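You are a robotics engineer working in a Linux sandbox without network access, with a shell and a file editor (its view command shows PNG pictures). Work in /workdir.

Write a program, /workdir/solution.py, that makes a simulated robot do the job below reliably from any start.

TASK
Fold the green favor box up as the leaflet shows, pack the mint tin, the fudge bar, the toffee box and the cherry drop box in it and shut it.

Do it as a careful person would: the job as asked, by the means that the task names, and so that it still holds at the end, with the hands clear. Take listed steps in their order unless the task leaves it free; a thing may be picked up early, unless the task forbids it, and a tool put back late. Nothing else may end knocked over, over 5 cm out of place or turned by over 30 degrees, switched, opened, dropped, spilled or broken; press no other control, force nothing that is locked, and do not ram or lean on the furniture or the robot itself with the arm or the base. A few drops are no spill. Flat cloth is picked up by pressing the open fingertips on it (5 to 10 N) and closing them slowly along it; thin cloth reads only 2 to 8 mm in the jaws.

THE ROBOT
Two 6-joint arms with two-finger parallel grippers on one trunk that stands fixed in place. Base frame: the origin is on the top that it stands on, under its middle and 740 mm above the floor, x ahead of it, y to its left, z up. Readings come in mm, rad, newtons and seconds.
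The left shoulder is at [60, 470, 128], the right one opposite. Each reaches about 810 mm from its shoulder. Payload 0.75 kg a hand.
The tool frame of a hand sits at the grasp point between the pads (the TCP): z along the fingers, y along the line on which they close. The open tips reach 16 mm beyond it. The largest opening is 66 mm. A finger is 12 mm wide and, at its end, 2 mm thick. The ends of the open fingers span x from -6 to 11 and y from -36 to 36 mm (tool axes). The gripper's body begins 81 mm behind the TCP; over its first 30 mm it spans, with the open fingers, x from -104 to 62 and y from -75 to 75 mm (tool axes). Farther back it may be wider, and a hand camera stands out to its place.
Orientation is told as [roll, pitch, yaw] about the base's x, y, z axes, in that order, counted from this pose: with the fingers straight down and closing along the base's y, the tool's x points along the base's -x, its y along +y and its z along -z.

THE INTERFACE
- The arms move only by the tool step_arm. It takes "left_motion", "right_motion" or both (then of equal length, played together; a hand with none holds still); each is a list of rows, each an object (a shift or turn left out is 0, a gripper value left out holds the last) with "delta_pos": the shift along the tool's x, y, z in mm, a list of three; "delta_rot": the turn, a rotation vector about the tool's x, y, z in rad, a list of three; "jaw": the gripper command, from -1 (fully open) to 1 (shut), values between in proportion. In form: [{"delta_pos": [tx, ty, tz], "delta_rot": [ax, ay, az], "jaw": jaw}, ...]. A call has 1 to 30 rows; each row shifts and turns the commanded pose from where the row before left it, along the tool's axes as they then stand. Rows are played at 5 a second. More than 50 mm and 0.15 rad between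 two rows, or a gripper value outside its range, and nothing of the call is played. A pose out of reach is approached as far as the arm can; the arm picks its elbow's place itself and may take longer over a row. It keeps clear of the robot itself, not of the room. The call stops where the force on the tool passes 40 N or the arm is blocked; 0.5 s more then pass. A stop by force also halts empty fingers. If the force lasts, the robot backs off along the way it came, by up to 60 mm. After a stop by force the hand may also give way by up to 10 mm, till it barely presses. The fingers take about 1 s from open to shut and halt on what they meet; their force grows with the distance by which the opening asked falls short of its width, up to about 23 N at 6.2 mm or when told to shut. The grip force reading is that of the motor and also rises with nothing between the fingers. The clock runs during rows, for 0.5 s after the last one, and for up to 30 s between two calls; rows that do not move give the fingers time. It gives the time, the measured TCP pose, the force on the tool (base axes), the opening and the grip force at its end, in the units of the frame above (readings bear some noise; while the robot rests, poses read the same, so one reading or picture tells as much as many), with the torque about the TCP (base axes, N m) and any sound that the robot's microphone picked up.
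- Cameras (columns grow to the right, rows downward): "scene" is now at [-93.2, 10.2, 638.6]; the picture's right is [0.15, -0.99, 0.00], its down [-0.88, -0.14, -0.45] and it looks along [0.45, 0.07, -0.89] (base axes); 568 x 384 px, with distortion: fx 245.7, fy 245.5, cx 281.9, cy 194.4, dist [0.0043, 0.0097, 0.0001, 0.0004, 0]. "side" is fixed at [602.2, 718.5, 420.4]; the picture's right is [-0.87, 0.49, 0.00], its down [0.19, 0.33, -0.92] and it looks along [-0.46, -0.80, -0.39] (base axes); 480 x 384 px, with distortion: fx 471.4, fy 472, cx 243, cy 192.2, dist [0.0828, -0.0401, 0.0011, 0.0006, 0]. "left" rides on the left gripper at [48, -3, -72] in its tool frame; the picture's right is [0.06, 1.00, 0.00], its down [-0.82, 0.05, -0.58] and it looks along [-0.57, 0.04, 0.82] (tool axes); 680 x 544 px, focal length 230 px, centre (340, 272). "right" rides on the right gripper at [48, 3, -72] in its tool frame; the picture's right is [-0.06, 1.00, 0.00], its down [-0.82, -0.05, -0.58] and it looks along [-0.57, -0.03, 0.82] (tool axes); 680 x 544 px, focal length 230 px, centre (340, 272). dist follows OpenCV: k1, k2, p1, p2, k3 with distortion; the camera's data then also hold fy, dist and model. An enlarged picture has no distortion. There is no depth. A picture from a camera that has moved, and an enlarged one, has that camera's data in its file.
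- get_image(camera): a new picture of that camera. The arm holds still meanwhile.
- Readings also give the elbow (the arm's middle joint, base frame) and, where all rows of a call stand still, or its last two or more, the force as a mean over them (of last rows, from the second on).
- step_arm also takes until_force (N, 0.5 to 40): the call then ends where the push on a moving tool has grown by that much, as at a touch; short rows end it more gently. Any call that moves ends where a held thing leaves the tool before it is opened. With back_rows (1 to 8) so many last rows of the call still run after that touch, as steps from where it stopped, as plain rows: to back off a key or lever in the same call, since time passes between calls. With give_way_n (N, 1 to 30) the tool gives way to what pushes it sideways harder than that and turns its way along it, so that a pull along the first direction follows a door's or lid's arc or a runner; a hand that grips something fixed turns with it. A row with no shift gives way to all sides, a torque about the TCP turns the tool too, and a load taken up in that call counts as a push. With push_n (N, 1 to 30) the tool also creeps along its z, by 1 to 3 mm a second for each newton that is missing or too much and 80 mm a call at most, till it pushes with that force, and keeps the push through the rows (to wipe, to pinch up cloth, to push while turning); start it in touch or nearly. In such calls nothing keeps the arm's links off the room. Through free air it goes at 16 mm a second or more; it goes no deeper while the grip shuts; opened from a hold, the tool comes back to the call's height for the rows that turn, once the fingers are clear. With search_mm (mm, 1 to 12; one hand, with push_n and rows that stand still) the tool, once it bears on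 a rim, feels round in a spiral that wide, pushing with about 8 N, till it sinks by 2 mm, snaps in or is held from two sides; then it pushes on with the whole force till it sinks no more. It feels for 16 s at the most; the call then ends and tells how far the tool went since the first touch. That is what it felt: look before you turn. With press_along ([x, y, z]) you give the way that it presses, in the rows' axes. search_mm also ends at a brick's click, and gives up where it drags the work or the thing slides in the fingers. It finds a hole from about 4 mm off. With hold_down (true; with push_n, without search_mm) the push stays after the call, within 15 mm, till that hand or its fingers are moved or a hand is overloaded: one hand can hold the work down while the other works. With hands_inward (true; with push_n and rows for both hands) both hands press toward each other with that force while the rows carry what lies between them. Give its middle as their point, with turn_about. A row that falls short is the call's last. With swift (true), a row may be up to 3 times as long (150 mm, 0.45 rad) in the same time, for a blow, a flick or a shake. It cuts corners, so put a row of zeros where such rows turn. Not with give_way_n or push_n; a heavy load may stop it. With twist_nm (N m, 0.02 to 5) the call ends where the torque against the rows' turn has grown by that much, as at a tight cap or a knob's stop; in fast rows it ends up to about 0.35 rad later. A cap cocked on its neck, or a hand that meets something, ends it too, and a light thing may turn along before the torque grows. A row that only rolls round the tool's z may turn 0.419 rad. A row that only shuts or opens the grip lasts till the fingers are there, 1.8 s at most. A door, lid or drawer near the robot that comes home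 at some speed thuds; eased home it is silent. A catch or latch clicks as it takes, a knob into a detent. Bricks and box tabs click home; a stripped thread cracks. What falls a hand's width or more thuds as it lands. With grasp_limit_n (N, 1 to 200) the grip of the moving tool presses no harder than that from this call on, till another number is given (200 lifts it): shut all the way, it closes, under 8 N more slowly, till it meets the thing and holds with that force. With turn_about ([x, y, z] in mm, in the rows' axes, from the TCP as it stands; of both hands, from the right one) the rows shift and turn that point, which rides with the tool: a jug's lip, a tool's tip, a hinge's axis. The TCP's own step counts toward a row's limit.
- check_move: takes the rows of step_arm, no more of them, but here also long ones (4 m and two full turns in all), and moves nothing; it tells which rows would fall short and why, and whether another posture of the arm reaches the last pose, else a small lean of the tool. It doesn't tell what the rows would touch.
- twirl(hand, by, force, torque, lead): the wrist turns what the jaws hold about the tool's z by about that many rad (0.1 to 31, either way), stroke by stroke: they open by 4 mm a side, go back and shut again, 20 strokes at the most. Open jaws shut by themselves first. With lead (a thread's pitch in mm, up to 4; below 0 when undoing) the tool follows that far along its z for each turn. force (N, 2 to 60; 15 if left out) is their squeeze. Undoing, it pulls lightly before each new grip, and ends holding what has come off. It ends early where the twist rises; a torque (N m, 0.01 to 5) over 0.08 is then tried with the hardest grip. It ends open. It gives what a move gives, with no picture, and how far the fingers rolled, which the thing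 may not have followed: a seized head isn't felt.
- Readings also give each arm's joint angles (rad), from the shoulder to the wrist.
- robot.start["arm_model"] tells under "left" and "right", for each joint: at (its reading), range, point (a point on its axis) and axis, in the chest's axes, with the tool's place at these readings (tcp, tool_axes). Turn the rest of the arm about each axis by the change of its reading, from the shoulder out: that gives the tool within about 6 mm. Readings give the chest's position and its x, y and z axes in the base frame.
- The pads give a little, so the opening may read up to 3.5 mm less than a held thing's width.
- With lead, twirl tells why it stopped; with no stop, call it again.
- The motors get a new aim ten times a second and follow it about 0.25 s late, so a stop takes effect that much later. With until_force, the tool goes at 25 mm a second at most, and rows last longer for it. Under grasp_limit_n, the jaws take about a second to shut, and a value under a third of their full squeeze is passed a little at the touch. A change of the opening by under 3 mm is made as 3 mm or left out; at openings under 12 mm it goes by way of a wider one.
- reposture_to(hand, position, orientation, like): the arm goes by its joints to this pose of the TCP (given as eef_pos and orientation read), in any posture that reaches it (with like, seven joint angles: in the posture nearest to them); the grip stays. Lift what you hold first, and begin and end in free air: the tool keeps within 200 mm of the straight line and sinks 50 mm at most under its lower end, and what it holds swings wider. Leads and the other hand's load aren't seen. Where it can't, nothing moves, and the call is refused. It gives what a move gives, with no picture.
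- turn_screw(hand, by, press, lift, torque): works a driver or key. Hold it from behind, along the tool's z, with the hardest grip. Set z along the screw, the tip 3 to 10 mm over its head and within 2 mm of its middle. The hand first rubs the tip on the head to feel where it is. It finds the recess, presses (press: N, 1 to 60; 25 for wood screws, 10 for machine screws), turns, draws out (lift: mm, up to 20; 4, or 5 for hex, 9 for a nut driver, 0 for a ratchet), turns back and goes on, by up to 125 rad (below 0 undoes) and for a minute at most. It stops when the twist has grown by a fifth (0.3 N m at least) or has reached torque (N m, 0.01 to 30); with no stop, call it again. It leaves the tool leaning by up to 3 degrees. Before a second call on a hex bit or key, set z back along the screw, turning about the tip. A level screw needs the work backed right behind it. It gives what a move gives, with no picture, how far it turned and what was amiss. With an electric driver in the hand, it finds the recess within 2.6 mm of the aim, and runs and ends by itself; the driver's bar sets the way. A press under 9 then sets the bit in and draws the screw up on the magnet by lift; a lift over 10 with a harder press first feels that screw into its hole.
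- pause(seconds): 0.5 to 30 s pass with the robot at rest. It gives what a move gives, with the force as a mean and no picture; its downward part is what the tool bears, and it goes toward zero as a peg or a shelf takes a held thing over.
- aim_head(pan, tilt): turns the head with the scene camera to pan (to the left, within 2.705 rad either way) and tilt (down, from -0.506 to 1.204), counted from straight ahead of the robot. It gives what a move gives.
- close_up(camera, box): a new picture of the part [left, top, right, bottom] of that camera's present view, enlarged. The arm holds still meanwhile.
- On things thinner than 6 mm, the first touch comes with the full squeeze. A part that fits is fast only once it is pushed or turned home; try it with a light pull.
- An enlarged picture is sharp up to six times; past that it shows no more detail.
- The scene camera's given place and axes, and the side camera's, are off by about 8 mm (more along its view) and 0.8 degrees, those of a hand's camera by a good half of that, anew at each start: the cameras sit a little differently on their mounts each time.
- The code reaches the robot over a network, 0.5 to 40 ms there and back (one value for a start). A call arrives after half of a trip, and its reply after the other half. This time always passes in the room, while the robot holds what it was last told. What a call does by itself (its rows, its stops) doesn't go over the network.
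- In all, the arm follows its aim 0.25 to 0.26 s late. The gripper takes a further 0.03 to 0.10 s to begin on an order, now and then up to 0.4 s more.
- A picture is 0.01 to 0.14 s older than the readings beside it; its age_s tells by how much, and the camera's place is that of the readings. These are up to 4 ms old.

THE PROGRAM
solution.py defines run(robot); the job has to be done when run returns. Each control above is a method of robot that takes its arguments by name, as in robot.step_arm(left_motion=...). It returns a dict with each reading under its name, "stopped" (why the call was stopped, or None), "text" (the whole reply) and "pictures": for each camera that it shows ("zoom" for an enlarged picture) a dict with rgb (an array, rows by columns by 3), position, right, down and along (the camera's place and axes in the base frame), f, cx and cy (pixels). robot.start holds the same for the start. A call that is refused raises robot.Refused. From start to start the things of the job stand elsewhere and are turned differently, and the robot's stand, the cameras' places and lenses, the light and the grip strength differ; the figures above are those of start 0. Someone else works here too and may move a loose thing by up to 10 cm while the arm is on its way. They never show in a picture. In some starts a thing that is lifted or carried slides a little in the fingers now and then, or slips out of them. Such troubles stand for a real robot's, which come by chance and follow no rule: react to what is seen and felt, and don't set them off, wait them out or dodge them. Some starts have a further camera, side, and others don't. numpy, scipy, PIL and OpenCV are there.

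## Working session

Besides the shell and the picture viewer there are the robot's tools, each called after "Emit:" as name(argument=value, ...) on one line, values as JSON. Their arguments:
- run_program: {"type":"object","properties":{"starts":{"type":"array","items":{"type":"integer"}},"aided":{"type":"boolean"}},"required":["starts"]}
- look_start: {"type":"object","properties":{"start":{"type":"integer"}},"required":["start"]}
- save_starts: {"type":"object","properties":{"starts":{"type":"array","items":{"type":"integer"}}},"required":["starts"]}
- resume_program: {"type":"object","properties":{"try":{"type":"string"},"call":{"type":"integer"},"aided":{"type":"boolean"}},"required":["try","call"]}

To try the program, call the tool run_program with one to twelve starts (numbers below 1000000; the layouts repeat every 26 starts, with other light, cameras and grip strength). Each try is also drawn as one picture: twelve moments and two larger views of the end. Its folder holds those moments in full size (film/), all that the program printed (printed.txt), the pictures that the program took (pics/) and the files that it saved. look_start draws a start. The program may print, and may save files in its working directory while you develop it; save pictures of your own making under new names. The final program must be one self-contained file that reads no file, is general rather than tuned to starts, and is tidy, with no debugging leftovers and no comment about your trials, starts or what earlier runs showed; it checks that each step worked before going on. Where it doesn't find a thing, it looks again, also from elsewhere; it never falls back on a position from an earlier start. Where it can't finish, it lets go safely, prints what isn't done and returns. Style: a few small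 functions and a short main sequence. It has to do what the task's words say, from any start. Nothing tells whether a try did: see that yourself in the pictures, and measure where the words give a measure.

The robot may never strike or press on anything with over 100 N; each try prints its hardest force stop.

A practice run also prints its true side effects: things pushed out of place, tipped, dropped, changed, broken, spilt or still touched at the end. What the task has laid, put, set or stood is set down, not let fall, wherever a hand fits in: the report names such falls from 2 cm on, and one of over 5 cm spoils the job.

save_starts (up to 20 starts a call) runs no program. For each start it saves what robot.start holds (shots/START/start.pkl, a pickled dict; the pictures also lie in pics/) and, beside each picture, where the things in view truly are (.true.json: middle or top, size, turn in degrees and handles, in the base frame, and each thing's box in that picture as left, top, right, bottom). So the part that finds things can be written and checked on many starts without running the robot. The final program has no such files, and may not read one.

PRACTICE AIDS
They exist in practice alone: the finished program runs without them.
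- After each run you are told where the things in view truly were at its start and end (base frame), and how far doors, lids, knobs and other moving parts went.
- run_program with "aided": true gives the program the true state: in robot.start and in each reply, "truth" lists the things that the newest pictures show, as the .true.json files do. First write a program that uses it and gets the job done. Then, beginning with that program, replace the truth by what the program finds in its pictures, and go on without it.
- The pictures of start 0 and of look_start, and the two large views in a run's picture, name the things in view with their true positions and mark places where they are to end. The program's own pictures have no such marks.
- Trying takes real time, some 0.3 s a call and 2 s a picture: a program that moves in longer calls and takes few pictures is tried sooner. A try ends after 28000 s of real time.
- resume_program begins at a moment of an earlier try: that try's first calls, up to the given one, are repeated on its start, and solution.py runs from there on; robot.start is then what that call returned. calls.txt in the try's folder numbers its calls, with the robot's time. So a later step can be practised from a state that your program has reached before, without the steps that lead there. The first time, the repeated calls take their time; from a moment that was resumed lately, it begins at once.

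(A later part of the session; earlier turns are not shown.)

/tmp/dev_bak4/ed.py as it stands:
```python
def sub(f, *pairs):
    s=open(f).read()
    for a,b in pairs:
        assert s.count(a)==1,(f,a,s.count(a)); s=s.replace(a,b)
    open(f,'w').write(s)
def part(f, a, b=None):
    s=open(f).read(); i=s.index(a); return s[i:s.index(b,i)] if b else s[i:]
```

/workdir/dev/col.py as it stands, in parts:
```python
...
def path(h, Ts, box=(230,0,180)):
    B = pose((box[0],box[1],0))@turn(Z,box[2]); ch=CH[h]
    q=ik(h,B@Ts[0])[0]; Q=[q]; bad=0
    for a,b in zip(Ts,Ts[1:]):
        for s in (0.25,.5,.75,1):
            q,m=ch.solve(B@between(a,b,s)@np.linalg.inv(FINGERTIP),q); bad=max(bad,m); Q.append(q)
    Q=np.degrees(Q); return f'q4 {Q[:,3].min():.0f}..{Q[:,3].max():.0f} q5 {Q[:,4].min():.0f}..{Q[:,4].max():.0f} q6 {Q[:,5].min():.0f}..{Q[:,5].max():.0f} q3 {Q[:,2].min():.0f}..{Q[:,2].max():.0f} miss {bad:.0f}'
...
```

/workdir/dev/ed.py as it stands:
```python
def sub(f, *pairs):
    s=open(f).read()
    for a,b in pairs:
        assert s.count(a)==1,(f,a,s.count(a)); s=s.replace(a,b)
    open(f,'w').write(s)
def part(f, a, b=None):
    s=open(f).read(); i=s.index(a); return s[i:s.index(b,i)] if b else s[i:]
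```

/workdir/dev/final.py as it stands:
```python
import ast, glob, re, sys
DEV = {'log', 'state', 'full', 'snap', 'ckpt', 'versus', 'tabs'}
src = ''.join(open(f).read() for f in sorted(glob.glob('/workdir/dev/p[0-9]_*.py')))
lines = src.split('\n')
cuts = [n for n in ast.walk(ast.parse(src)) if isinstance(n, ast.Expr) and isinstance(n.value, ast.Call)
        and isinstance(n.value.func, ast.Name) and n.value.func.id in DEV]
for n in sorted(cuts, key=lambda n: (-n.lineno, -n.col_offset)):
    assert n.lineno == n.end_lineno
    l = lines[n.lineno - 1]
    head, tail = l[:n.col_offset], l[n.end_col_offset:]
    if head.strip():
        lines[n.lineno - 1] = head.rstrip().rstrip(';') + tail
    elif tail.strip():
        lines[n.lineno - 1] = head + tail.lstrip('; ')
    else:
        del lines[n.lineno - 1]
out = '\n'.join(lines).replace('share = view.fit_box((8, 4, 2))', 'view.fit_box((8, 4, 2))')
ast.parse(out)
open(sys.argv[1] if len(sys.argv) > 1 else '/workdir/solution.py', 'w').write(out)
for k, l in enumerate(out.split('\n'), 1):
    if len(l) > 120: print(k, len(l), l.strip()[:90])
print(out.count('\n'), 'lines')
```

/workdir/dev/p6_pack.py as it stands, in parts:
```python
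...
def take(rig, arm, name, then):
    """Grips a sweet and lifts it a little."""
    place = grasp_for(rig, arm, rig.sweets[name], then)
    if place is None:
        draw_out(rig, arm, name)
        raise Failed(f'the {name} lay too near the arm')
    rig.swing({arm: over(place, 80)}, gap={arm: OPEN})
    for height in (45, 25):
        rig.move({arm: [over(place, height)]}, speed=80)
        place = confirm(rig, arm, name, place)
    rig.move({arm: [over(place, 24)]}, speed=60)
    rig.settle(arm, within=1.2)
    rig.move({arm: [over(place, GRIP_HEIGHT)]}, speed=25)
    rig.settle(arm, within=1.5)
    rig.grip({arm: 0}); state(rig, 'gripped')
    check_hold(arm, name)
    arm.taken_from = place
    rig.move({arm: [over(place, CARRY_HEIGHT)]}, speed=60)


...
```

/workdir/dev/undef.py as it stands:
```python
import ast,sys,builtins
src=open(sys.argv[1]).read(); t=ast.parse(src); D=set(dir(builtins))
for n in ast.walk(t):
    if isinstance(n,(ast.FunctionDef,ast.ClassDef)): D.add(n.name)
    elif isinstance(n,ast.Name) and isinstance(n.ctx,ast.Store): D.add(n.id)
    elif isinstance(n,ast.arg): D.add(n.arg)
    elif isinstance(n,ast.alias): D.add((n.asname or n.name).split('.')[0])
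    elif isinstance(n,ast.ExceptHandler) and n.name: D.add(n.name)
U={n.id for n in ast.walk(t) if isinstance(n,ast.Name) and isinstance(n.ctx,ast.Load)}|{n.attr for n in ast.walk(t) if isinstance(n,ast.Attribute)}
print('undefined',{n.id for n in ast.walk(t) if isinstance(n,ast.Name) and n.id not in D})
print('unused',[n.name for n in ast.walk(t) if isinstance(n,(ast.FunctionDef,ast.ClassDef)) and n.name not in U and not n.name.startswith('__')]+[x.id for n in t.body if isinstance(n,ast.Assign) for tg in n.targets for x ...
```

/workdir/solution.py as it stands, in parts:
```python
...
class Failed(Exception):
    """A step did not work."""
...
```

```bash
cd /workdir; python3 - <<'E'
import sys; sys.path.insert(0,'dev')
from ed import *
sub('dev/p6_pack.py',("raise Failed(f'the {name} lay too near the arm')","raise Failed(f'the {name} had to be drawn clear of the arm first')"))
E
python3 dev/final.py; python3 dev/undef.py solution.py; cp solution.py /tmp/final_v2.py
```

```text
1624 lines
undefined set()
unused ['run']
```

Emit:
run_program(starts=[32,33,34,35,36,37,38,39,40,41,42,43])

```text
start 32: the program ran to its end; ended at 807 s after 549 calls; force stops 0; side effects: none; picture: runs/067_start32/film.png
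truly, at the start (base frame, mm): green favor box middle [222.0, -74.0, 2.0], turned 74.0 degrees; mint tin middle [228.0, -429.0, 9.0], turned 20.0 degrees; green favor box inside top [218.0, -73.0, 3.0], turned 74.0 degrees; fudge bar middle [77.0, -267.0, 9.0], turned -157.0 degrees; toffee box middle [188.0, 369.0, 9.0], turned -25.0 degrees; cherry drop box middle [167.0, 226.0, 9.0], turned -78.0 degrees; green favor box right front ear middle [329.0, 13.0, 2.0], turned to -0.0 degrees (shut 90.0, open 0.0); green favor box right inner wall middle [271.0, 98.0, 2.0], turned to 0.0 degrees (shut 90.0, open 0.0); green favor box right wall top middle [263.0, 70.0, 2.0], turned to 0.0 degrees (shut 90.0, open 0.0); green favor box right outer wall middle [255.0, 41.0, 2.0], turned to -0.0 degrees (shut 90.0, open 0.0); green favor box left front ear middle [267.0, -205.0, 2.0], turned to -0.0 degrees (shut 90.0, open 0.0); green favor box right back ear middle [177.0, 56.0, 2.0], turned to 0.0 degrees (shut 90.0, open 0.0); green favor box front wall middle [299.0, -96.0, 2.0], turned to 0.0 degrees (shut 90.0, open 0.0); green favor box left outer wall middle [189.0, -190.0, 2.0], turned to -0.0 degrees (shut 90.0, open 0.0); green favor box left wall top middle [181.0, -219.0, 2.0], turned to 0.0 degrees (shut 90.0, open 0.0); green favor box left inner wall middle [173.0, -247.0, 2.0], turned to 0.0 degrees (shut 90.0, open 0.0)
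truly, at the end (base frame, mm): green favor box middle [235.0, 0.0, 2.0], turned -94.0 degrees; mint tin middle [264.0, -48.0, 12.0], turned 86.0 degrees; green favor box inside top [239.0, 0.0, 3.0], turned -94.0 degrees; fudge bar middle [273.0, 32.0, 12.0], turned -94.0 degrees; toffee box middle [229.0, 39.0, 12.0], turned -93.0 degrees; cherry drop box middle [222.0, -39.0, 12.0], turned -94.0 degrees; green favor box left wall top middle [242.0, 90.0, 55.0], turned to 89.4 degrees (shut 90.0, open 0.0); green favor box right wall top middle [228.0, -90.0, 55.0], turned to 90.3 degrees (shut 90.0, open 0.0); green favor box left outer wall middle [243.0, 93.0, 28.0], turned to 89.5 degrees (shut 90.0, open 0.0); green favor box left back ear middle [272.0, 88.0, 26.0], turned to 89.5 degrees (shut 90.0, open 0.0); green favor box right back ear middle [258.0, -92.0, 26.0], turned to 89.5 degrees (shut 90.0, open 0.0); green favor box left inner wall middle [242.0, 86.0, 29.0], turned to 89.8 degrees (shut 90.0, open 0.0); green favor box left lid wing middle [242.0, 82.0, 33.0], turned to 88.8 degrees (shut 90.0, open 0.0); green favor box right outer wall middle [228.0, -93.0, 28.0], turned to 89.5 degrees (shut 90.0, open 0.0); green favor box left front ear middle [211.0, 92.0, 27.0], turned to 89.5 degrees (shut 90.0, open 0.0); green favor box right inner wall middle [229.0, -86.0, 28.0], turned to 88.9 degrees (shut 90.0, open 0.0)
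truly, parts that move: green favor box right front ear turns from 90 (shut) to 0 (open) degrees: -0 at the start, -36.3 to 152.7 on the way, 89.5 at the end; green favor box right inner wall turns from 90 (shut) to 0 (open) degrees: 0 at the start, 0 to 109.2 on the way, 88.9 at the end; green favor box right wall top turns from 90 (shut) to 0 (open) degrees: 0 at the start, 0 to 98.8 on the way, 90.3 at the end; green favor box right outer wall turns from 90 (shut) to 0 (open) degrees: -0 at the start, -0 to 90.5 on the way, 89.5 at the end; green favor box left front ear turns from 90 (shut) to 0 (open) degrees: -0 at the start, -36.3 to 154.4 on the way, 89.5 at the end; green favor box right back ear turns from 90 (shut) to 0 (open) degrees: 0 at the start, -69.1 to 153.1 on the way, 89.5 at the end; green favor box front wall turns from 90 (shut) to 0 (open) degrees: 0 at the start, 0 to 148.8 on the way, 89 at the end; green favor box left outer wall turns from 90 (shut) to 0 (open) degrees: -0 at the start, -0.1 to 90.5 on the way, 89.5 at the end
Trouble: the toffee box had to be drawn clear of the arm first
Trouble: the mint tin had to be drawn clear of the arm first
The box is folded, packed and shut.

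start 33: the program ran to its end; ended at 781 s after 513 calls; force stops 0; side effects: none; picture: runs/067_start33/film.png
truly, at the start (base frame, mm): green favor box middle [220.0, -121.0, 2.0], turned 85.0 degrees; mint tin middle [80.0, -299.0, 9.0], turned 0.0 degrees; green favor box inside top [216.0, -121.0, 3.0], turned 85.0 degrees; fudge bar middle [235.0, -371.0, 9.0], turned -94.0 degrees; toffee box middle [225.0, 150.0, 9.0], turned 79.0 degrees; cherry drop box middle [113.0, 320.0, 9.0], turned 68.0 degrees; green favor box right front ear middle [308.0, -15.0, 2.0], turned to -0.0 degrees (shut 90.0, open 0.0); green favor box right outer wall middle [230.0, -2.0, 2.0], turned to -0.0 degrees (shut 90.0, open 0.0); green favor box right wall top middle [233.0, 28.0, 2.0], turned to 0.0 degrees (shut 90.0, open 0.0); green favor box right inner wall middle [235.0, 57.0, 2.0], turned to 0.0 degrees (shut 90.0, open 0.0); green favor box front wall middle [300.0, -128.0, 2.0], turned to 0.0 degrees (shut 90.0, open 0.0); green favor box right back ear middle [151.0, -2.0, 2.0], turned to 0.0 degrees (shut 90.0, open 0.0); green favor box left front ear middle [289.0, -241.0, 2.0], turned to -0.0 degrees (shut 90.0, open 0.0); green favor box left inner wall middle [205.0, -300.0, 2.0], turned to 0.0 degrees (shut 90.0, open 0.0); green favor box back wall middle [139.0, -114.0, 2.0], turned to -0.0 degrees (shut 90.0, open 0.0); green favor box left wall top middle [207.0, -271.0, 2.0], turned to 0.0 degrees (shut 90.0, open 0.0)
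truly, at the end (base frame, mm): green favor box middle [254.0, 1.0, 2.0], turned -93.0 degrees; mint tin middle [283.0, -47.0, 12.0], turned -93.0 degrees; green favor box inside top [258.0, 1.0, 3.0], turned -93.0 degrees; fudge bar middle [291.0, 35.0, 12.0], turned -93.0 degrees; toffee box middle [247.0, 42.0, 12.0], turned 88.0 degrees; cherry drop box middle [240.0, -40.0, 12.0], turned 88.0 degrees; green favor box right wall top middle [249.0, -89.0, 55.0], turned to 89.9 degrees (shut 90.0, open 0.0); green favor box left wall top middle [259.0, 91.0, 55.0], turned to 88.4 degrees (shut 90.0, open 0.0); green favor box right back ear middle [279.0, -90.0, 26.0], turned to 89.5 degrees (shut 90.0, open 0.0); green favor box right outer wall middle [249.0, -92.0, 28.0], turned to 89.5 degrees (shut 90.0, open 0.0); green favor box left outer wall middle [259.0, 95.0, 28.0], turned to 89.5 degrees (shut 90.0, open 0.0); green favor box left back ear middle [289.0, 90.0, 26.0], turned to 89.5 degrees (shut 90.0, open 0.0); green favor box right inner wall middle [249.0, -85.0, 29.0], turned to 89.3 degrees (shut 90.0, open 0.0); green favor box left inner wall middle [259.0, 87.0, 29.0], turned to 90.8 degrees (shut 90.0, open 0.0); green favor box right lid wing middle [249.0, -81.0, 33.0], turned to 88.8 degrees (shut 90.0, open 0.0); green favor box left lid wing middle [258.0, 83.0, 33.0], turned to 88.8 degrees (shut 90.0, open 0.0)
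truly, parts that move: green favor box right front ear turns from 90 (shut) to 0 (open) degrees: -0 at the start, -49.6 to 156.3 on the way, 89.5 at the end; green favor box right outer wall turns from 90 (shut) to 0 (open) degrees: -0 at the start, -0 to 90.5 on the way, 89.5 at the end; green favor box right wall top turns from 90 (shut) to 0 (open) degrees: 0 at the start, 0 to 98.3 on the way, 89.9 at the end; green favor box right inner wall turns from 90 (shut) to 0 (open) degrees: 0 at the start, 0 to 109.5 on the way, 89.3 at the end; green favor box front wall turns from 90 (shut) to 0 (open) degrees: 0 at the start, 0 to 152.3 on the way, 89.1 at the end; green favor box right back ear turns from 90 (shut) to 0 (open) degrees: 0 at the start, -72.3 to 151.9 on the way, 89.5 at the end; green favor box left front ear turns from 90 (shut) to 0 (open) degrees: -0 at the start, -49.6 to 156 on the way, 89.5 at the end; green favor box left inner wall turns from 90 (shut) to 0 (open) degrees: 0 at the start, 0 to 108.3 on the way, 90.8 at the end
Trouble: the mint tin had to be drawn clear of the arm first
Trouble: the cherry drop box had to be drawn clear of the arm first
The box is folded, packed and shut.

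start 34: the program ran to its end; ended at 789 s after 529 calls; force stops 0; side effects: none; picture: runs/067_start34/film.png
truly, at the start (base frame, mm): green favor box middle [201.0, 6.0, 2.0], turned 121.0 degrees; mint tin middle [87.0, -304.0, 9.0], turned 114.0 degrees; green favor box inside top [197.0, 4.0, 3.0], turned 121.0 degrees; fudge bar middle [207.0, -343.0, 9.0], turned -148.0 degrees; toffee box middle [214.0, 378.0, 9.0], turned -158.0 degrees; cherry drop box middle [81.0, 330.0, 9.0], turned -154.0 degrees; green favor box left inner wall middle [292.0, -149.0, 2.0], turned to 0.0 degrees (shut 90.0, open 0.0); green favor box left wall top middle [277.0, -123.0, 2.0], turned to 0.0 degrees (shut 90.0, open 0.0); green favor box left front ear middle [326.0, -52.0, 2.0], turned to -0.0 degrees (shut 90.0, open 0.0); green favor box left outer wall middle [262.0, -98.0, 2.0], turned to -0.0 degrees (shut 90.0, open 0.0); green favor box right front ear middle [211.0, 144.0, 2.0], turned to -0.0 degrees (shut 90.0, open 0.0); green favor box front wall middle [270.0, 47.0, 2.0], turned to 0.0 degrees (shut 90.0, open 0.0); green favor box left back ear middle [190.0, -132.0, 2.0], turned to 0.0 degrees (shut 90.0, open 0.0); green favor box right outer wall middle [139.0, 109.0, 2.0], turned to -0.0 degrees (shut 90.0, open 0.0); green favor box right wall top middle [124.0, 135.0, 2.0], turned to 0.0 degrees (shut 90.0, open 0.0); green favor box right inner wall middle [109.0, 160.0, 2.0], turned to 0.0 degrees (shut 90.0, open 0.0)
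truly, at the end (base frame, mm): green favor box middle [243.0, -1.0, 2.0], turned -93.0 degrees; mint tin middle [272.0, -43.0, 12.0], turned 87.0 degrees; green favor box inside top [247.0, -1.0, 3.0], turned -93.0 degrees; fudge bar middle [279.0, 35.0, 12.0], turned -93.0 degrees; toffee box middle [234.0, 41.0, 12.0], turned -93.0 degrees; cherry drop box middle [229.0, -38.0, 12.0], turned -93.0 degrees; green favor box left wall top middle [248.0, 89.0, 55.0], turned to 89.9 degrees (shut 90.0, open 0.0); green favor box right wall top middle [237.0, -91.0, 55.0], turned to 87.6 degrees (shut 90.0, open 0.0); green favor box left outer wall middle [248.0, 92.0, 28.0], turned to 89.5 degrees (shut 90.0, open 0.0); green favor box left back ear middle [278.0, 87.0, 26.0], turned to 89.5 degrees (shut 90.0, open 0.0); green favor box right back ear middle [267.0, -93.0, 26.0], turned to 89.5 degrees (shut 90.0, open 0.0); green favor box right outer wall middle [237.0, -94.0, 28.0], turned to 89.5 degrees (shut 90.0, open 0.0); green favor box left inner wall middle [248.0, 85.0, 29.0], turned to 89.3 degrees (shut 90.0, open 0.0); green favor box left lid wing middle [248.0, 81.0, 33.0], turned to 88.8 degrees (shut 90.0, open 0.0); green favor box left front ear middle [217.0, 91.0, 27.0], turned to 89.5 degrees (shut 90.0, open 0.0); green favor box right inner wall middle [237.0, -87.0, 29.0], turned to 91.6 degrees (shut 90.0, open 0.0)
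truly, parts that move: green favor box left inner wall turns from 90 (shut) to 0 (open) degrees: 0 at the start, 0 to 109 on the way, 89.3 at the end; green favor box left wall top turns from 90 (shut) to 0 (open) degrees: 0 at the start, 0 to 99.3 on the way, 89.9 at the end; green favor box left front ear turns from 90 (shut) to 0 (open) degrees: -0 at the start, -36.8 to 154.1 on the way, 89.5 at the end; green favor box left outer wall turns from 90 (shut) to 0 (open) degrees: -0 at the start, -0 to 90.5 on the way, 89.5 at the end; green favor box right front ear turns from 90 (shut) to 0 (open) degrees: -0 at the start, -36.8 to 156 on the way, 89.5 at the end; green favor box front wall turns from 90 (shut) to 0 (open) degrees: 0 at the start, 0 to 148.9 on the way, 89.1 at the end; green favor box left back ear turns from 90 (shut) to 0 (open) degrees: 0 at the start, -41.7 to 152.3 on the way, 89.5 at the end; green favor box right outer wall turns from 90 (shut) to 0 (open) degrees: -0 at the start, -0 to 90.5 on the way, 89.5 at the end
Trouble: the toffee box is not where it was
Trouble: the mint tin had to be drawn clear of the arm first
Trouble: the cherry drop box had to be drawn clear of the arm first
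The box is folded, packed and shut.

start 35: the program ran to its end; ended at 808 s after 549 calls; force stops 0; side effects: none; picture: runs/067_start35/film.png
truly, at the start (base frame, mm): green favor box middle [269.0, 13.0, 2.0], turned 121.0 degrees; mint tin middle [239.0, -232.0, 9.0], turned 65.0 degrees; green favor box inside top [266.0, 11.0, 3.0], turned 121.0 degrees; fudge bar middle [90.0, -223.0, 9.0], turned -95.0 degrees; toffee box middle [221.0, 365.0, 9.0], turned 8.0 degrees; cherry drop box middle [71.0, 149.0, 9.0], turned -143.0 degrees; green favor box left outer wall middle [330.0, -90.0, 2.0], turned to -0.0 degrees (shut 90.0, open 0.0); green favor box left wall top middle [346.0, -116.0, 2.0], turned to 0.0 degrees (shut 90.0, open 0.0); green favor box left inner wall middle [361.0, -141.0, 2.0], turned to 0.0 degrees (shut 90.0, open 0.0); green favor box left front ear middle [395.0, -44.0, 2.0], turned to -0.0 degrees (shut 90.0, open 0.0); green favor box left back ear middle [259.0, -125.0, 2.0], turned to 0.0 degrees (shut 90.0, open 0.0); green favor box right front ear middle [279.0, 151.0, 2.0], turned to -0.0 degrees (shut 90.0, open 0.0); green favor box front wall middle [338.0, 54.0, 2.0], turned to 0.0 degrees (shut 90.0, open 0.0); green favor box back wall middle [200.0, -28.0, 2.0], turned to -0.0 degrees (shut 90.0, open 0.0); green favor box left lid wing middle [183.0, -156.0, 2.0], turned to 0.0 degrees (shut 90.0, open 0.0); green favor box right outer wall middle [208.0, 116.0, 2.0], turned to -0.0 degrees (shut 90.0, open 0.0)
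truly, at the end (base frame, mm): green favor box middle [249.0, 1.0, 2.0], turned -92.0 degrees; mint tin middle [280.0, -47.0, 12.0], turned 89.0 degrees; green favor box inside top [253.0, 1.0, 3.0], turned -92.0 degrees; fudge bar middle [285.0, 37.0, 12.0], turned -92.0 degrees; toffee box middle [240.0, 44.0, 12.0], turned 89.0 degrees; cherry drop box middle [236.0, -37.0, 12.0], turned -91.0 degrees; green favor box left wall top middle [252.0, 91.0, 55.0], turned to 90.2 degrees (shut 90.0, open 0.0); green favor box right wall top middle [247.0, -89.0, 55.0], turned to 88.5 degrees (shut 90.0, open 0.0); green favor box left outer wall middle [252.0, 94.0, 28.0], turned to 89.5 degrees (shut 90.0, open 0.0); green favor box right back ear middle [277.0, -90.0, 26.0], turned to 89.5 degrees (shut 90.0, open 0.0); green favor box left back ear middle [282.0, 90.0, 26.0], turned to 89.5 degrees (shut 90.0, open 0.0); green favor box right outer wall middle [247.0, -93.0, 28.0], turned to 89.5 degrees (shut 90.0, open 0.0); green favor box left inner wall middle [252.0, 87.0, 29.0], turned to 89.0 degrees (shut 90.0, open 0.0); green favor box left lid wing middle [252.0, 83.0, 33.0], turned to 88.8 degrees (shut 90.0, open 0.0); green favor box right inner wall middle [247.0, -86.0, 29.0], turned to 90.7 degrees (shut 90.0, open 0.0); green favor box right lid wing middle [247.0, -82.0, 33.0], turned to 88.8 degrees (shut 90.0, open 0.0)
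truly, parts that move: green favor box left outer wall turns from 90 (shut) to 0 (open) degrees: -0 at the start, -0 to 90.5 on the way, 89.5 at the end; green favor box left wall top turns from 90 (shut) to 0 (open) degrees: 0 at the start, 0 to 99.1 on the way, 90.2 at the end; green favor box left inner wall turns from 90 (shut) to 0 (open) degrees: 0 at the start, 0 to 109.3 on the way, 89 at the end; green favor box left front ear turns from 90 (shut) to 0 (open) degrees: -0 at the start, -25.6 to 158.6 on the way, 89.5 at the end; green favor box left back ear turns from 90 (shut) to 0 (open) degrees: 0 at the start, -41.1 to 153.9 on the way, 89.5 at the end; green favor box right front ear turns from 90 (shut) to 0 (open) degrees: -0 at the start, -25.6 to 155.7 on the way, 89.5 at the end; green favor box front wall turns from 90 (shut) to 0 (open) degrees: 0 at the start, 0 to 145.4 on the way, 89 at the end; green favor box back wall turns from 90 (shut) to 0 (open) degrees: -0 at the start, -0.1 to 159.6 on the way, 91.4 at the end
The box is folded, packed and shut.

start 36: the program ran to its end; ended at 797 s after 519 calls; force stops 0; side effects: none; picture: runs/067_start36/film.png
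truly, at the start (base frame, mm): green favor box middle [243.0, -31.0, 2.0], turned 58.0 degrees; mint tin middle [171.0, -289.0, 9.0], turned -143.0 degrees; green favor box inside top [240.0, -29.0, 3.0], turned 58.0 degrees; fudge bar middle [344.0, -277.0, 9.0], turned 113.0 degrees; toffee box middle [321.0, 225.0, 9.0], turned 58.0 degrees; cherry drop box middle [86.0, 277.0, 9.0], turned 73.0 degrees; green favor box right inner wall middle [339.0, 120.0, 2.0], turned to 0.0 degrees (shut 90.0, open 0.0); green favor box right wall top middle [323.0, 96.0, 2.0], turned to 0.0 degrees (shut 90.0, open 0.0); green favor box right outer wall middle [307.0, 70.0, 2.0], turned to -0.0 degrees (shut 90.0, open 0.0); green favor box left front ear middle [249.0, -169.0, 2.0], turned to -0.0 degrees (shut 90.0, open 0.0); green favor box right front ear middle [370.0, 23.0, 2.0], turned to -0.0 degrees (shut 90.0, open 0.0); green favor box right back ear middle [237.0, 107.0, 2.0], turned to 0.0 degrees (shut 90.0, open 0.0); green favor box front wall middle [311.0, -74.0, 2.0], turned to 0.0 degrees (shut 90.0, open 0.0); green favor box left outer wall middle [179.0, -132.0, 2.0], turned to -0.0 degrees (shut 90.0, open 0.0); green favor box right lid wing middle [161.0, 140.0, 2.0], turned to 0.0 degrees (shut 90.0, open 0.0); green favor box left wall top middle [163.0, -158.0, 2.0], turned to 0.0 degrees (shut 90.0, open 0.0)
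truly, at the end (base frame, mm): green favor box middle [247.0, 2.0, 2.0], turned -93.0 degrees; mint tin middle [276.0, -42.0, 12.0], turned -93.0 degrees; green favor box inside top [251.0, 2.0, 3.0], turned -93.0 degrees; fudge bar middle [284.0, 37.0, 12.0], turned 87.0 degrees; toffee box middle [242.0, 45.0, 12.0], turned 87.0 degrees; cherry drop box middle [232.0, -37.0, 12.0], turned 88.0 degrees; green favor box left wall top middle [252.0, 92.0, 55.0], turned to 88.9 degrees (shut 90.0, open 0.0); green favor box right wall top middle [242.0, -88.0, 55.0], turned to 89.3 degrees (shut 90.0, open 0.0); green favor box left outer wall middle [252.0, 95.0, 28.0], turned to 89.5 degrees (shut 90.0, open 0.0); green favor box left back ear middle [282.0, 90.0, 26.0], turned to 89.5 degrees (shut 90.0, open 0.0); green favor box right back ear middle [271.0, -90.0, 26.0], turned to 89.5 degrees (shut 90.0, open 0.0); green favor box right outer wall middle [241.0, -91.0, 28.0], turned to 89.5 degrees (shut 90.0, open 0.0); green favor box left inner wall middle [252.0, 88.0, 29.0], turned to 90.3 degrees (shut 90.0, open 0.0); green favor box left lid wing middle [252.0, 84.0, 33.0], turned to 88.8 degrees (shut 90.0, open 0.0); green favor box left front ear middle [221.0, 94.0, 27.0], turned to 89.5 degrees (shut 90.0, open 0.0); green favor box right inner wall middle [242.0, -84.0, 29.0], turned to 89.9 degrees (shut 90.0, open 0.0)
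truly, parts that move: green favor box right inner wall turns from 90 (shut) to 0 (open) degrees: 0 at the start, 0 to 109.8 on the way, 89.9 at the end; green favor box right wall top turns from 90 (shut) to 0 (open) degrees: 0 at the start, 0 to 98.3 on the way, 89.3 at the end; green favor box right outer wall turns from 90 (shut) to 0 (open) degrees: -0 at the start, -0 to 90.5 on the way, 89.5 at the end; green favor box left front ear turns from 90 (shut) to 0 (open) degrees: -0 at the start, -28.6 to 152.6 on the way, 89.5 at the end; green favor box right front ear turns from 90 (shut) to 0 (open) degrees: -0 at the start, -28.6 to 153.1 on the way, 89.5 at the end; green favor box right back ear turns from 90 (shut) to 0 (open) degrees: 0 at the start, -73 to 152.3 on the way, 89.5 at the end; green favor box front wall turns from 90 (shut) to 0 (open) degrees: 0 at the start, 0 to 147 on the way, 89.1 at the end; green favor box left outer wall turns from 90 (shut) to 0 (open) degrees: -0 at the start, -0 to 90.5 on the way, 89.5 at the end
The box is folded, packed and shut.

start 37: the program ran to its end; ended at 750 s after 499 calls; force stops 0; side effects: none; picture: runs/067_start37/film.png
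truly, at the start (base frame, mm): green favor box middle [264.0, -20.0, 2.0], turned 66.0 degrees; mint tin middle [285.0, -310.0, 9.0], turned -92.0 degrees; green favor box inside top [260.0, -18.0, 3.0], turned 66.0 degrees; fudge bar middle [313.0, -438.0, 9.0], turned -135.0 degrees; toffee box middle [54.0, 249.0, 9.0], turned -58.0 degrees; cherry drop box middle [202.0, 362.0, 9.0], turned -98.0 degrees; green favor box right outer wall middle [312.0, 90.0, 2.0], turned to -0.0 degrees (shut 90.0, open 0.0); green favor box right wall top middle [325.0, 117.0, 2.0], turned to 0.0 degrees (shut 90.0, open 0.0); green favor box right front ear middle [382.0, 52.0, 2.0], turned to -0.0 degrees (shut 90.0, open 0.0); green favor box right inner wall middle [336.0, 144.0, 2.0], turned to 0.0 degrees (shut 90.0, open 0.0); green favor box left front ear middle [290.0, -156.0, 2.0], turned to -0.0 degrees (shut 90.0, open 0.0); green favor box right back ear middle [237.0, 116.0, 2.0], turned to 0.0 degrees (shut 90.0, open 0.0); green favor box front wall middle [337.0, -53.0, 2.0], turned to 0.0 degrees (shut 90.0, open 0.0); green favor box left wall top middle [203.0, -157.0, 2.0], turned to 0.0 degrees (shut 90.0, open 0.0); green favor box back wall middle [190.0, 13.0, 2.0], turned to -0.0 degrees (shut 90.0, open 0.0); green favor box left inner wall middle [191.0, -184.0, 2.0], turned to 0.0 degrees (shut 90.0, open 0.0)
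truly, at the end (base frame, mm): green favor box middle [240.0, -5.0, 2.0], turned -92.0 degrees; mint tin middle [271.0, -49.0, 12.0], turned -92.0 degrees; green favor box inside top [244.0, -5.0, 3.0], turned -92.0 degrees; fudge bar middle [276.0, 32.0, 12.0], turned -92.0 degrees; toffee box middle [232.0, 36.0, 12.0], turned -92.0 degrees; cherry drop box middle [228.0, -43.0, 12.0], turned -91.0 degrees; green favor box right wall top middle [237.0, -95.0, 55.0], turned to 90.3 degrees (shut 90.0, open 0.0); green favor box left wall top middle [243.0, 85.0, 55.0], turned to 89.8 degrees (shut 90.0, open 0.0); green favor box right back ear middle [267.0, -96.0, 26.0], turned to 89.5 degrees (shut 90.0, open 0.0); green favor box right outer wall middle [237.0, -99.0, 28.0], turned to 89.5 degrees (shut 90.0, open 0.0); green favor box left outer wall middle [243.0, 88.0, 28.0], turned to 89.5 degrees (shut 90.0, open 0.0); green favor box left back ear middle [273.0, 84.0, 26.0], turned to 89.5 degrees (shut 90.0, open 0.0); green favor box right inner wall middle [237.0, -91.0, 29.0], turned to 89.0 degrees (shut 90.0, open 0.0); green favor box right lid wing middle [237.0, -87.0, 33.0], turned to 88.8 degrees (shut 90.0, open 0.0); green favor box left inner wall middle [243.0, 81.0, 29.0], turned to 89.5 degrees (shut 90.0, open 0.0); green favor box left lid wing middle [243.0, 77.0, 33.0], turned to 88.8 degrees (shut 90.0, open 0.0)
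truly, parts that move: green favor box right outer wall turns from 90 (shut) to 0 (open) degrees: -0 at the start, -0 to 90.5 on the way, 89.5 at the end; green favor box right wall top turns from 90 (shut) to 0 (open) degrees: 0 at the start, 0 to 98.5 on the way, 90.3 at the end; green favor box right front ear turns from 90 (shut) to 0 (open) degrees: -0 at the start, -23 to 154.6 on the way, 89.5 at the end; green favor box right inner wall turns from 90 (shut) to 0 (open) degrees: 0 at the start, 0 to 107.9 on the way, 89 at the end; green favor box left front ear turns from 90 (shut) to 0 (open) degrees: -0 at the start, -23 to 154.3 on the way, 89.5 at the end; green favor box right back ear turns from 90 (shut) to 0 (open) degrees: 0 at the start, -72.3 to 151.5 on the way, 89.5 at the end; green favor box front wall turns from 90 (shut) to 0 (open) degrees: 0 at the start, 0 to 144.5 on the way, 89.1 at the end; green favor box left wall top turns from 90 (shut) to 0 (open) degrees: 0 at the start, 0 to 99.1 on the way, 89.8 at the end
Trouble: the cherry drop box had to be drawn clear of the arm first
The box is folded, packed and shut.

start 38: the program ran to its end; ended at 789 s after 534 calls; force stops 1, the hardest at 43 N; side effects: none; picture: runs/067_start38/film.png
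truly, at the start (base frame, mm): green favor box middle [173.0, -8.0, 2.0], turned 87.0 degrees; mint tin middle [201.0, -425.0, 9.0], turned 142.0 degrees; green favor box inside top [169.0, -8.0, 3.0], turned 87.0 degrees; fudge bar middle [297.0, -240.0, 9.0], turned 105.0 degrees; toffee box middle [62.0, 280.0, 9.0], turned 73.0 degrees; cherry drop box middle [237.0, 323.0, 9.0], turned -154.0 degrees; green favor box left front ear middle [247.0, -125.0, 2.0], turned to -0.0 degrees (shut 90.0, open 0.0); green favor box right front ear middle [258.0, 101.0, 2.0], turned to -0.0 degrees (shut 90.0, open 0.0); green favor box front wall middle [253.0, -12.0, 2.0], turned to 0.0 degrees (shut 90.0, open 0.0); green favor box left outer wall middle [167.0, -128.0, 2.0], turned to -0.0 degrees (shut 90.0, open 0.0); green favor box left wall top middle [166.0, -158.0, 2.0], turned to 0.0 degrees (shut 90.0, open 0.0); green favor box left inner wall middle [165.0, -187.0, 2.0], turned to 0.0 degrees (shut 90.0, open 0.0); green favor box right inner wall middle [182.0, 171.0, 2.0], turned to 0.0 degrees (shut 90.0, open 0.0); green favor box right wall top middle [180.0, 141.0, 2.0], turned to 0.0 degrees (shut 90.0, open 0.0); green favor box right outer wall middle [179.0, 112.0, 2.0], turned to -0.0 degrees (shut 90.0, open 0.0); green favor box left back ear middle [89.0, -118.0, 2.0], turned to 0.0 degrees (shut 90.0, open 0.0)
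truly, at the end (base frame, mm): green favor box middle [239.0, 0.0, 2.0], turned -93.0 degrees; mint tin middle [269.0, -48.0, 12.0], turned -93.0 degrees; green favor box inside top [243.0, 0.0, 3.0], turned -93.0 degrees; fudge bar middle [277.0, 37.0, 12.0], turned 87.0 degrees; toffee box middle [234.0, 46.0, 12.0], turned 86.0 degrees; cherry drop box middle [226.0, -35.0, 12.0], turned -93.0 degrees; green favor box left wall top middle [245.0, 90.0, 55.0], turned to 88.3 degrees (shut 90.0, open 0.0); green favor box right wall top middle [234.0, -90.0, 55.0], turned to 89.8 degrees (shut 90.0, open 0.0); green favor box left outer wall middle [245.0, 94.0, 28.0], turned to 89.5 degrees (shut 90.0, open 0.0); green favor box left back ear middle [275.0, 88.0, 26.0], turned to 89.5 degrees (shut 90.0, open 0.0); green favor box right back ear middle [264.0, -91.0, 26.0], turned to 89.5 degrees (shut 90.0, open 0.0); green favor box left inner wall middle [245.0, 87.0, 29.0], turned to 91.0 degrees (shut 90.0, open 0.0); green favor box left lid wing middle [244.0, 83.0, 33.0], turned to 88.8 degrees (shut 90.0, open 0.0); green favor box right outer wall middle [234.0, -93.0, 28.0], turned to 89.5 degrees (shut 90.0, open 0.0); green favor box left front ear middle [214.0, 92.0, 27.0], turned to 89.5 degrees (shut 90.0, open 0.0); green favor box right inner wall middle [234.0, -86.0, 29.0], turned to 89.4 degrees (shut 90.0, open 0.0)
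truly, parts that move: green favor box left front ear turns from 90 (shut) to 0 (open) degrees: -0 at the start, -55.2 to 153.8 on the way, 89.5 at the end; green favor box right front ear turns from 90 (shut) to 0 (open) degrees: -0 at the start, -55.2 to 156.3 on the way, 89.5 at the end; green favor box front wall turns from 90 (shut) to 0 (open) degrees: 0 at the start, 0 to 153.9 on the way, 89 at the end; green favor box left outer wall turns from 90 (shut) to 0 (open) degrees: -0 at the start, -0 to 90.5 on the way, 89.5 at the end; green favor box left wall top turns from 90 (shut) to 0 (open) degrees: 0 at the start, 0 to 99.2 on the way, 88.3 at the end; green favor box left inner wall turns from 90 (shut) to 0 (open) degrees: 0 at the start, 0 to 109.6 on the way, 91 at the end; green favor box right inner wall turns from 90 (shut) to 0 (open) degrees: 0 at the start, 0 to 109.6 on the way, 89.4 at the end; green favor box right wall top turns from 90 (shut) to 0 (open) degrees: 0 at the start, 0 to 99.1 on the way, 89.8 at the end
Trouble: a move was stopped: stopped in row 2 (right hand): the force on the tool passed its limit at 43 N (the readings are from after the stop); the commanded pose is now the measured one
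Trouble: the mint tin had to be drawn clear of the arm first
Trouble: a move was stopped: stopped in row 5 (right hand): the held thing left the tool; the commanded pose is now the measured one
The box is folded, packed and shut.

start 39: the program ran to its end; ended at 758 s after 493 calls; force stops 0; side effects: none; picture: runs/067_start39/film.png
truly, at the start (base frame, mm): green favor box middle [226.0, -41.0, 2.0], turned 56.0 degrees; mint tin middle [203.0, -439.0, 9.0], turned -61.0 degrees; green favor box inside top [223.0, -39.0, 3.0], turned 56.0 degrees; fudge bar middle [126.0, -285.0, 9.0], turned 114.0 degrees; toffee box middle [197.0, 299.0, 9.0], turned -112.0 degrees; cherry drop box middle [301.0, 239.0, 9.0], turned -131.0 degrees; green favor box right front ear middle [356.0, 8.0, 2.0], turned to -0.0 degrees (shut 90.0, open 0.0); green favor box right outer wall middle [294.0, 58.0, 2.0], turned to -0.0 degrees (shut 90.0, open 0.0); green favor box right wall top middle [311.0, 83.0, 2.0], turned to 0.0 degrees (shut 90.0, open 0.0); green favor box right inner wall middle [327.0, 107.0, 2.0], turned to 0.0 degrees (shut 90.0, open 0.0); green favor box front wall middle [293.0, -86.0, 2.0], turned to 0.0 degrees (shut 90.0, open 0.0); green favor box right back ear middle [225.0, 97.0, 2.0], turned to 0.0 degrees (shut 90.0, open 0.0); green favor box left front ear middle [228.0, -179.0, 2.0], turned to -0.0 degrees (shut 90.0, open 0.0); green favor box back wall middle [160.0, 5.0, 2.0], turned to -0.0 degrees (shut 90.0, open 0.0); green favor box right lid wing middle [151.0, 133.0, 2.0], turned to 0.0 degrees (shut 90.0, open 0.0); green favor box lid middle [95.0, 49.0, 2.0], turned to -0.0 degrees (shut 90.0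, open 0.0)
truly, at the end (base frame, mm): green favor box middle [240.0, 2.0, 2.0], turned -92.0 degrees; mint tin middle [271.0, -45.0, 12.0], turned -92.0 degrees; green favor box inside top [244.0, 2.0, 3.0], turned -92.0 degrees; fudge bar middle [276.0, 37.0, 12.0], turned 88.0 degrees; toffee box middle [234.0, 45.0, 12.0], turned -91.0 degrees; cherry drop box middle [228.0, -34.0, 12.0], turned -91.0 degrees; green favor box left wall top middle [243.0, 92.0, 55.0], turned to 90.2 degrees (shut 90.0, open 0.0); green favor box right wall top middle [238.0, -88.0, 54.0], turned to 91.2 degrees (shut 90.0, open 0.0); green favor box left outer wall middle [243.0, 95.0, 28.0], turned to 89.5 degrees (shut 90.0, open 0.0); green favor box left back ear middle [273.0, 91.0, 26.0], turned to 89.5 degrees (shut 90.0, open 0.0); green favor box left inner wall middle [243.0, 88.0, 29.0], turned to 89.0 degrees (shut 90.0, open 0.0); green favor box left lid wing middle [243.0, 84.0, 33.0], turned to 88.8 degrees (shut 90.0, open 0.0); green favor box right back ear middle [267.0, -89.0, 26.0], turned to 89.5 degrees (shut 90.0, open 0.0); green favor box right outer wall middle [238.0, -92.0, 28.0], turned to 89.5 degrees (shut 90.0, open 0.0); green favor box left front ear middle [212.0, 93.0, 27.0], turned to 89.5 degrees (shut 90.0, open 0.0); green favor box right inner wall middle [238.0, -84.0, 28.0], turned to 88.0 degrees (shut 90.0, open 0.0)
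truly, parts that move: green favor box right front ear turns from 90 (shut) to 0 (open) degrees: -0 at the start, -27.9 to 153.5 on the way, 89.5 at the end; green favor box right outer wall turns from 90 (shut) to 0 (open) degrees: -0 at the start, -0 to 90.5 on the way, 89.5 at the end; green favor box right wall top turns from 90 (shut) to 0 (open) degrees: 0 at the start, 0 to 98.5 on the way, 91.2 at the end; green favor box right inner wall turns from 90 (shut) to 0 (open) degrees: 0 at the start, 0 to 101.3 on the way, 88 at the end; green favor box front wall turns from 90 (shut) to 0 (open) degrees: 0 at the start, 0 to 146.8 on the way, 89 at the end; green favor box right back ear turns from 90 (shut) to 0 (open) degrees: 0 at the start, -72.3 to 151.8 on the way, 89.5 at the end; green favor box left front ear turns from 90 (shut) to 0 (open) degrees: -0 at the start, -27.9 to 152 on the way, 89.5 at the end; green favor box back wall turns from 90 (shut) to 0 (open) degrees: -0 at the start, -0 to 159 on the way, 91.4 at the end
Trouble: the mint tin had to be drawn clear of the arm first
Trouble: the toffee box is not where it was
The box is folded, packed and shut.

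start 40: the program ran to its end; ended at 744 s after 498 calls; force stops 0; side effects: none; picture: runs/067_start40/film.png
truly, at the start (base frame, mm): green favor box middle [171.0, -24.0, 2.0], turned 108.0 degrees; mint tin middle [301.0, -195.0, 9.0], turned 86.0 degrees; green favor box inside top [167.0, -25.0, 3.0], turned 108.0 degrees; fudge bar middle [280.0, -336.0, 9.0], turned -74.0 degrees; toffee box middle [115.0, 265.0, 9.0], turned 100.0 degrees; cherry drop box middle [-1.0, 216.0, 9.0], turned -46.0 degrees; green favor box right front ear middle [211.0, 109.0, 2.0], turned to -0.0 degrees (shut 90.0, open 0.0); green favor box left inner wall middle [226.0, -194.0, 2.0], turned to 0.0 degrees (shut 90.0, open 0.0); green favor box left front ear middle [281.0, -107.0, 2.0], turned to -0.0 degrees (shut 90.0, open 0.0); green favor box front wall middle [247.0, 1.0, 2.0], turned to -0.0 degrees (shut 90.0, open 0.0); green favor box left wall top middle [217.0, -166.0, 2.0], turned to 0.0 degrees (shut 90.0, open 0.0); green favor box left outer wall middle [208.0, -138.0, 2.0], turned to -0.0 degrees (shut 90.0, open 0.0); green favor box right outer wall middle [133.0, 90.0, 2.0], turned to 0.0 degrees (shut 90.0, open 0.0); green favor box right wall top middle [124.0, 119.0, 2.0], turned to 0.0 degrees (shut 90.0, open 0.0); green favor box right inner wall middle [115.0, 146.0, 2.0], turned to 0.0 degrees (shut 90.0, open 0.0); green favor box left back ear middle [131.0, -156.0, 2.0], turned to 0.0 degrees (shut 90.0, open 0.0)
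truly, at the end (base frame, mm): green favor box middle [248.0, -4.0, 2.0], turned -93.0 degrees; mint tin middle [278.0, -51.0, 12.0], turned 87.0 degrees; green favor box inside top [252.0, -4.0, 3.0], turned -93.0 degrees; fudge bar middle [285.0, 32.0, 12.0], turned -93.0 degrees; toffee box middle [243.0, 38.0, 12.0], turned 87.0 degrees; cherry drop box middle [235.0, -41.0, 12.0], turned -93.0 degrees; green favor box right wall top middle [243.0, -94.0, 55.0], turned to 89.6 degrees (shut 90.0, open 0.0); green favor box left wall top middle [253.0, 86.0, 55.0], turned to 90.5 degrees (shut 90.0, open 0.0); green favor box right back ear middle [273.0, -96.0, 26.0], turned to 89.5 degrees (shut 90.0, open 0.0); green favor box right outer wall middle [243.0, -98.0, 28.0], turned to 89.5 degrees (shut 90.0, open 0.0); green favor box left outer wall middle [254.0, 89.0, 28.0], turned to 89.5 degrees (shut 90.0, open 0.0); green favor box left back ear middle [283.0, 84.0, 26.0], turned to 89.5 degrees (shut 90.0, open 0.0); green favor box right inner wall middle [244.0, -90.0, 29.0], turned to 89.6 degrees (shut 90.0, open 0.0); green favor box right lid wing middle [244.0, -87.0, 33.0], turned to 88.8 degrees (shut 90.0, open 0.0); green favor box left inner wall middle [253.0, 82.0, 28.0], turned to 88.7 degrees (shut 90.0, open 0.0); green favor box left lid wing middle [253.0, 78.0, 33.0], turned to 88.8 degrees (shut 90.0, open 0.0)
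truly, parts that move: green favor box right front ear turns from 90 (shut) to 0 (open) degrees: -0 at the start, -32.5 to 152.6 on the way, 89.5 at the end; green favor box left inner wall turns from 90 (shut) to 0 (open) degrees: 0 at the start, 0 to 100.7 on the way, 88.7 at the end; green favor box left front ear turns from 90 (shut) to 0 (open) degrees: -0 at the start, -32.5 to 154 on the way, 89.5 at the end; green favor box front wall turns from 90 (shut) to 0 (open) degrees: -0 at the start, -0 to 147.9 on the way, 89 at the end; green favor box left wall top turns from 90 (shut) to 0 (open) degrees: 0 at the start, 0 to 98.5 on the way, 90.5 at the end; green favor box left outer wall turns from 90 (shut) to 0 (open) degrees: -0 at the start, -0 to 90.5 on the way, 89.5 at the end; green favor box right outer wall turns from 90 (shut) to 0 (open) degrees: 0 at the start, 0 to 90.5 on the way, 89.5 at the end; green favor box right wall top turns from 90 (shut) to 0 (open) degrees: 0 at the start, 0 to 99 on the way, 89.6 at the end
The box is folded, packed and shut.

start 41: the program ran to its end; ended at 813 s after 562 calls; force stops 0; side effects: none; picture: runs/067_start41/film.png
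truly, at the start (base frame, mm): green favor box middle [195.0, -5.0, 2.0], turned 81.0 degrees; mint tin middle [272.0, -214.0, 9.0], turned 153.0 degrees; green favor box inside top [192.0, -4.0, 3.0], turned 81.0 degrees; fudge bar middle [155.0, -314.0, 9.0], turned 8.0 degrees; toffee box middle [312.0, 154.0, 9.0], turned 130.0 degrees; cherry drop box middle [274.0, 250.0, 9.0], turned 166.0 degrees; green favor box right front ear middle [292.0, 94.0, 2.0], turned to -0.0 degrees (shut 90.0, open 0.0); green favor box front wall middle [275.0, -18.0, 2.0], turned to 0.0 degrees (shut 90.0, open 0.0); green favor box right outer wall middle [215.0, 114.0, 2.0], turned to -0.0 degrees (shut 90.0, open 0.0); green favor box right wall top middle [220.0, 143.0, 2.0], turned to 0.0 degrees (shut 90.0, open 0.0); green favor box right inner wall middle [225.0, 172.0, 2.0], turned to 0.0 degrees (shut 90.0, open 0.0); green favor box left front ear middle [255.0, -130.0, 2.0], turned to -0.0 degrees (shut 90.0, open 0.0); green favor box left wall top middle [171.0, -152.0, 2.0], turned to -0.0 degrees (shut 90.0, open 0.0); green favor box left outer wall middle [176.0, -123.0, 2.0], turned to -0.0 degrees (shut 90.0, open 0.0); green favor box left inner wall middle [166.0, -181.0, 2.0], turned to -0.0 degrees (shut 90.0, open 0.0); green favor box right back ear middle [136.0, 120.0, 2.0], turned to 0.0 degrees (shut 90.0, open 0.0)
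truly, at the end (base frame, mm): green favor box middle [243.0, -1.0, 2.0], turned -92.0 degrees; mint tin middle [273.0, -46.0, 12.0], turned 88.0 degrees; green favor box inside top [247.0, -1.0, 3.0], turned -92.0 degrees; fudge bar middle [279.0, 36.0, 12.0], turned 88.0 degrees; toffee box middle [236.0, 39.0, 12.0], turned 88.0 degrees; cherry drop box middle [229.0, -40.0, 12.0], turned -91.0 degrees; green favor box left wall top middle [246.0, 89.0, 55.0], turned to 89.3 degrees (shut 90.0, open 0.0); green favor box right wall top middle [239.0, -91.0, 55.0], turned to 88.9 degrees (shut 90.0, open 0.0); green favor box right back ear middle [269.0, -92.0, 26.0], turned to 89.5 degrees (shut 90.0, open 0.0); green favor box left outer wall middle [246.0, 93.0, 28.0], turned to 89.5 degrees (shut 90.0, open 0.0); green favor box left back ear middle [276.0, 88.0, 26.0], turned to 89.5 degrees (shut 90.0, open 0.0); green favor box right outer wall middle [239.0, -94.0, 28.0], turned to 89.5 degrees (shut 90.0, open 0.0); green favor box left inner wall middle [246.0, 86.0, 29.0], turned to 90.0 degrees (shut 90.0, open 0.0); green favor box right inner wall middle [240.0, -87.0, 29.0], turned to 90.3 degrees (shut 90.0, open 0.0); green favor box left lid wing middle [246.0, 82.0, 33.0], turned to 88.8 degrees (shut 90.0, open 0.0); green favor box right lid wing middle [240.0, -83.0, 33.0], turned to 88.8 degrees (shut 90.0, open 0.0)
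truly, parts that move: green favor box right front ear turns from 90 (shut) to 0 (open) degrees: -0 at the start, -32 to 154.6 on the way, 89.5 at the end; green favor box front wall turns from 90 (shut) to 0 (open) degrees: 0 at the start, 0 to 147.8 on the way, 89 at the end; green favor box right outer wall turns from 90 (shut) to 0 (open) degrees: -0 at the start, -0 to 90.5 on the way, 89.5 at the end; green favor box right wall top turns from 90 (shut) to 0 (open) degrees: 0 at the start, 0 to 98.3 on the way, 88.9 at the end; green favor box right inner wall turns from 90 (shut) to 0 (open) degrees: 0 at the start, 0 to 110.2 on the way, 90.3 at the end; green favor box left front ear turns from 90 (shut) to 0 (open) degrees: -0 at the start, -32 to 152.2 on the way, 89.5 at the end; green favor box left wall top turns from 90 (shut) to 0 (open) degrees: -0 at the start, -0 to 98.9 on the way, 89.3 at the end; green favor box left outer wall turns from 90 (shut) to 0 (open) degrees: -0 at the start, -0 to 90.5 on the way, 89.5 at the end
Trouble: the fudge bar had to be drawn clear of the arm first
Trouble: the cherry drop box is not where it was
The box is folded, packed and shut.

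start 42: the program ran to its end; ended at 786 s after 517 calls; force stops 0; side effects: none; picture: runs/067_start42/film.png
truly, at the start (base frame, mm): green favor box middle [208.0, -30.0, 2.0], turned 90.0 degrees; mint tin middle [233.0, -315.0, 9.0], turned -48.0 degrees; green favor box inside top [204.0, -30.0, 3.0], turned 90.0 degrees; fudge bar middle [142.0, -334.0, 9.0], turned -105.0 degrees; toffee box middle [117.0, 328.0, 9.0], turned -106.0 degrees; cherry drop box middle [78.0, 213.0, 9.0], turned -122.0 degrees; green favor box right front ear middle [287.0, 84.0, 2.0], turned to -0.0 degrees (shut 90.0, open 0.0); green favor box front wall middle [289.0, -29.0, 2.0], turned to 0.0 degrees (shut 90.0, open 0.0); green favor box right outer wall middle [208.0, 90.0, 2.0], turned to -0.0 degrees (shut 90.0, open 0.0); green favor box right wall top middle [207.0, 120.0, 2.0], turned to 0.0 degrees (shut 90.0, open 0.0); green favor box right inner wall middle [207.0, 149.0, 2.0], turned to 0.0 degrees (shut 90.0, open 0.0); green favor box left front ear middle [288.0, -143.0, 2.0], turned to -0.0 degrees (shut 90.0, open 0.0); green favor box left wall top middle [209.0, -180.0, 2.0], turned to 0.0 degrees (shut 90.0, open 0.0); green favor box left inner wall middle [210.0, -209.0, 2.0], turned to 0.0 degrees (shut 90.0, open 0.0); green favor box left outer wall middle [209.0, -150.0, 2.0], turned to -0.0 degrees (shut 90.0, open 0.0); green favor box right back ear middle [128.0, 83.0, 2.0], turned to 0.0 degrees (shut 90.0, open 0.0)
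truly, at the end (base frame, mm): green favor box middle [241.0, 4.0, 2.0], turned -95.0 degrees; mint tin middle [269.0, -42.0, 12.0], turned -95.0 degrees; green favor box inside top [245.0, 4.0, 3.0], turned -95.0 degrees; fudge bar middle [278.0, 35.0, 12.0], turned -95.0 degrees; toffee box middle [236.0, 46.0, 12.0], turned -95.0 degrees; cherry drop box middle [227.0, -35.0, 12.0], turned -94.0 degrees; green favor box left wall top middle [248.0, 94.0, 55.0], turned to 87.7 degrees (shut 90.0, open 0.0); green favor box right wall top middle [234.0, -86.0, 55.0], turned to 87.0 degrees (shut 90.0, open 0.0); green favor box left outer wall middle [248.0, 97.0, 28.0], turned to 89.5 degrees (shut 90.0, open 0.0); green favor box left back ear middle [278.0, 92.0, 26.0], turned to 89.5 degrees (shut 90.0, open 0.0); green favor box right back ear middle [263.0, -88.0, 26.0], turned to 89.5 degrees (shut 90.0, open 0.0); green favor box left inner wall middle [248.0, 90.0, 29.0], turned to 91.5 degrees (shut 90.0, open 0.0); green favor box left lid wing middle [247.0, 86.0, 34.0], turned to 88.8 degrees (shut 90.0, open 0.0); green favor box right outer wall middle [233.0, -89.0, 28.0], turned to 89.5 degrees (shut 90.0, open 0.0); green favor box left front ear middle [217.0, 97.0, 27.0], turned to 89.5 degrees (shut 90.0, open 0.0); green favor box right inner wall middle [234.0, -82.0, 29.0], turned to 92.2 degrees (shut 90.0, open 0.0)
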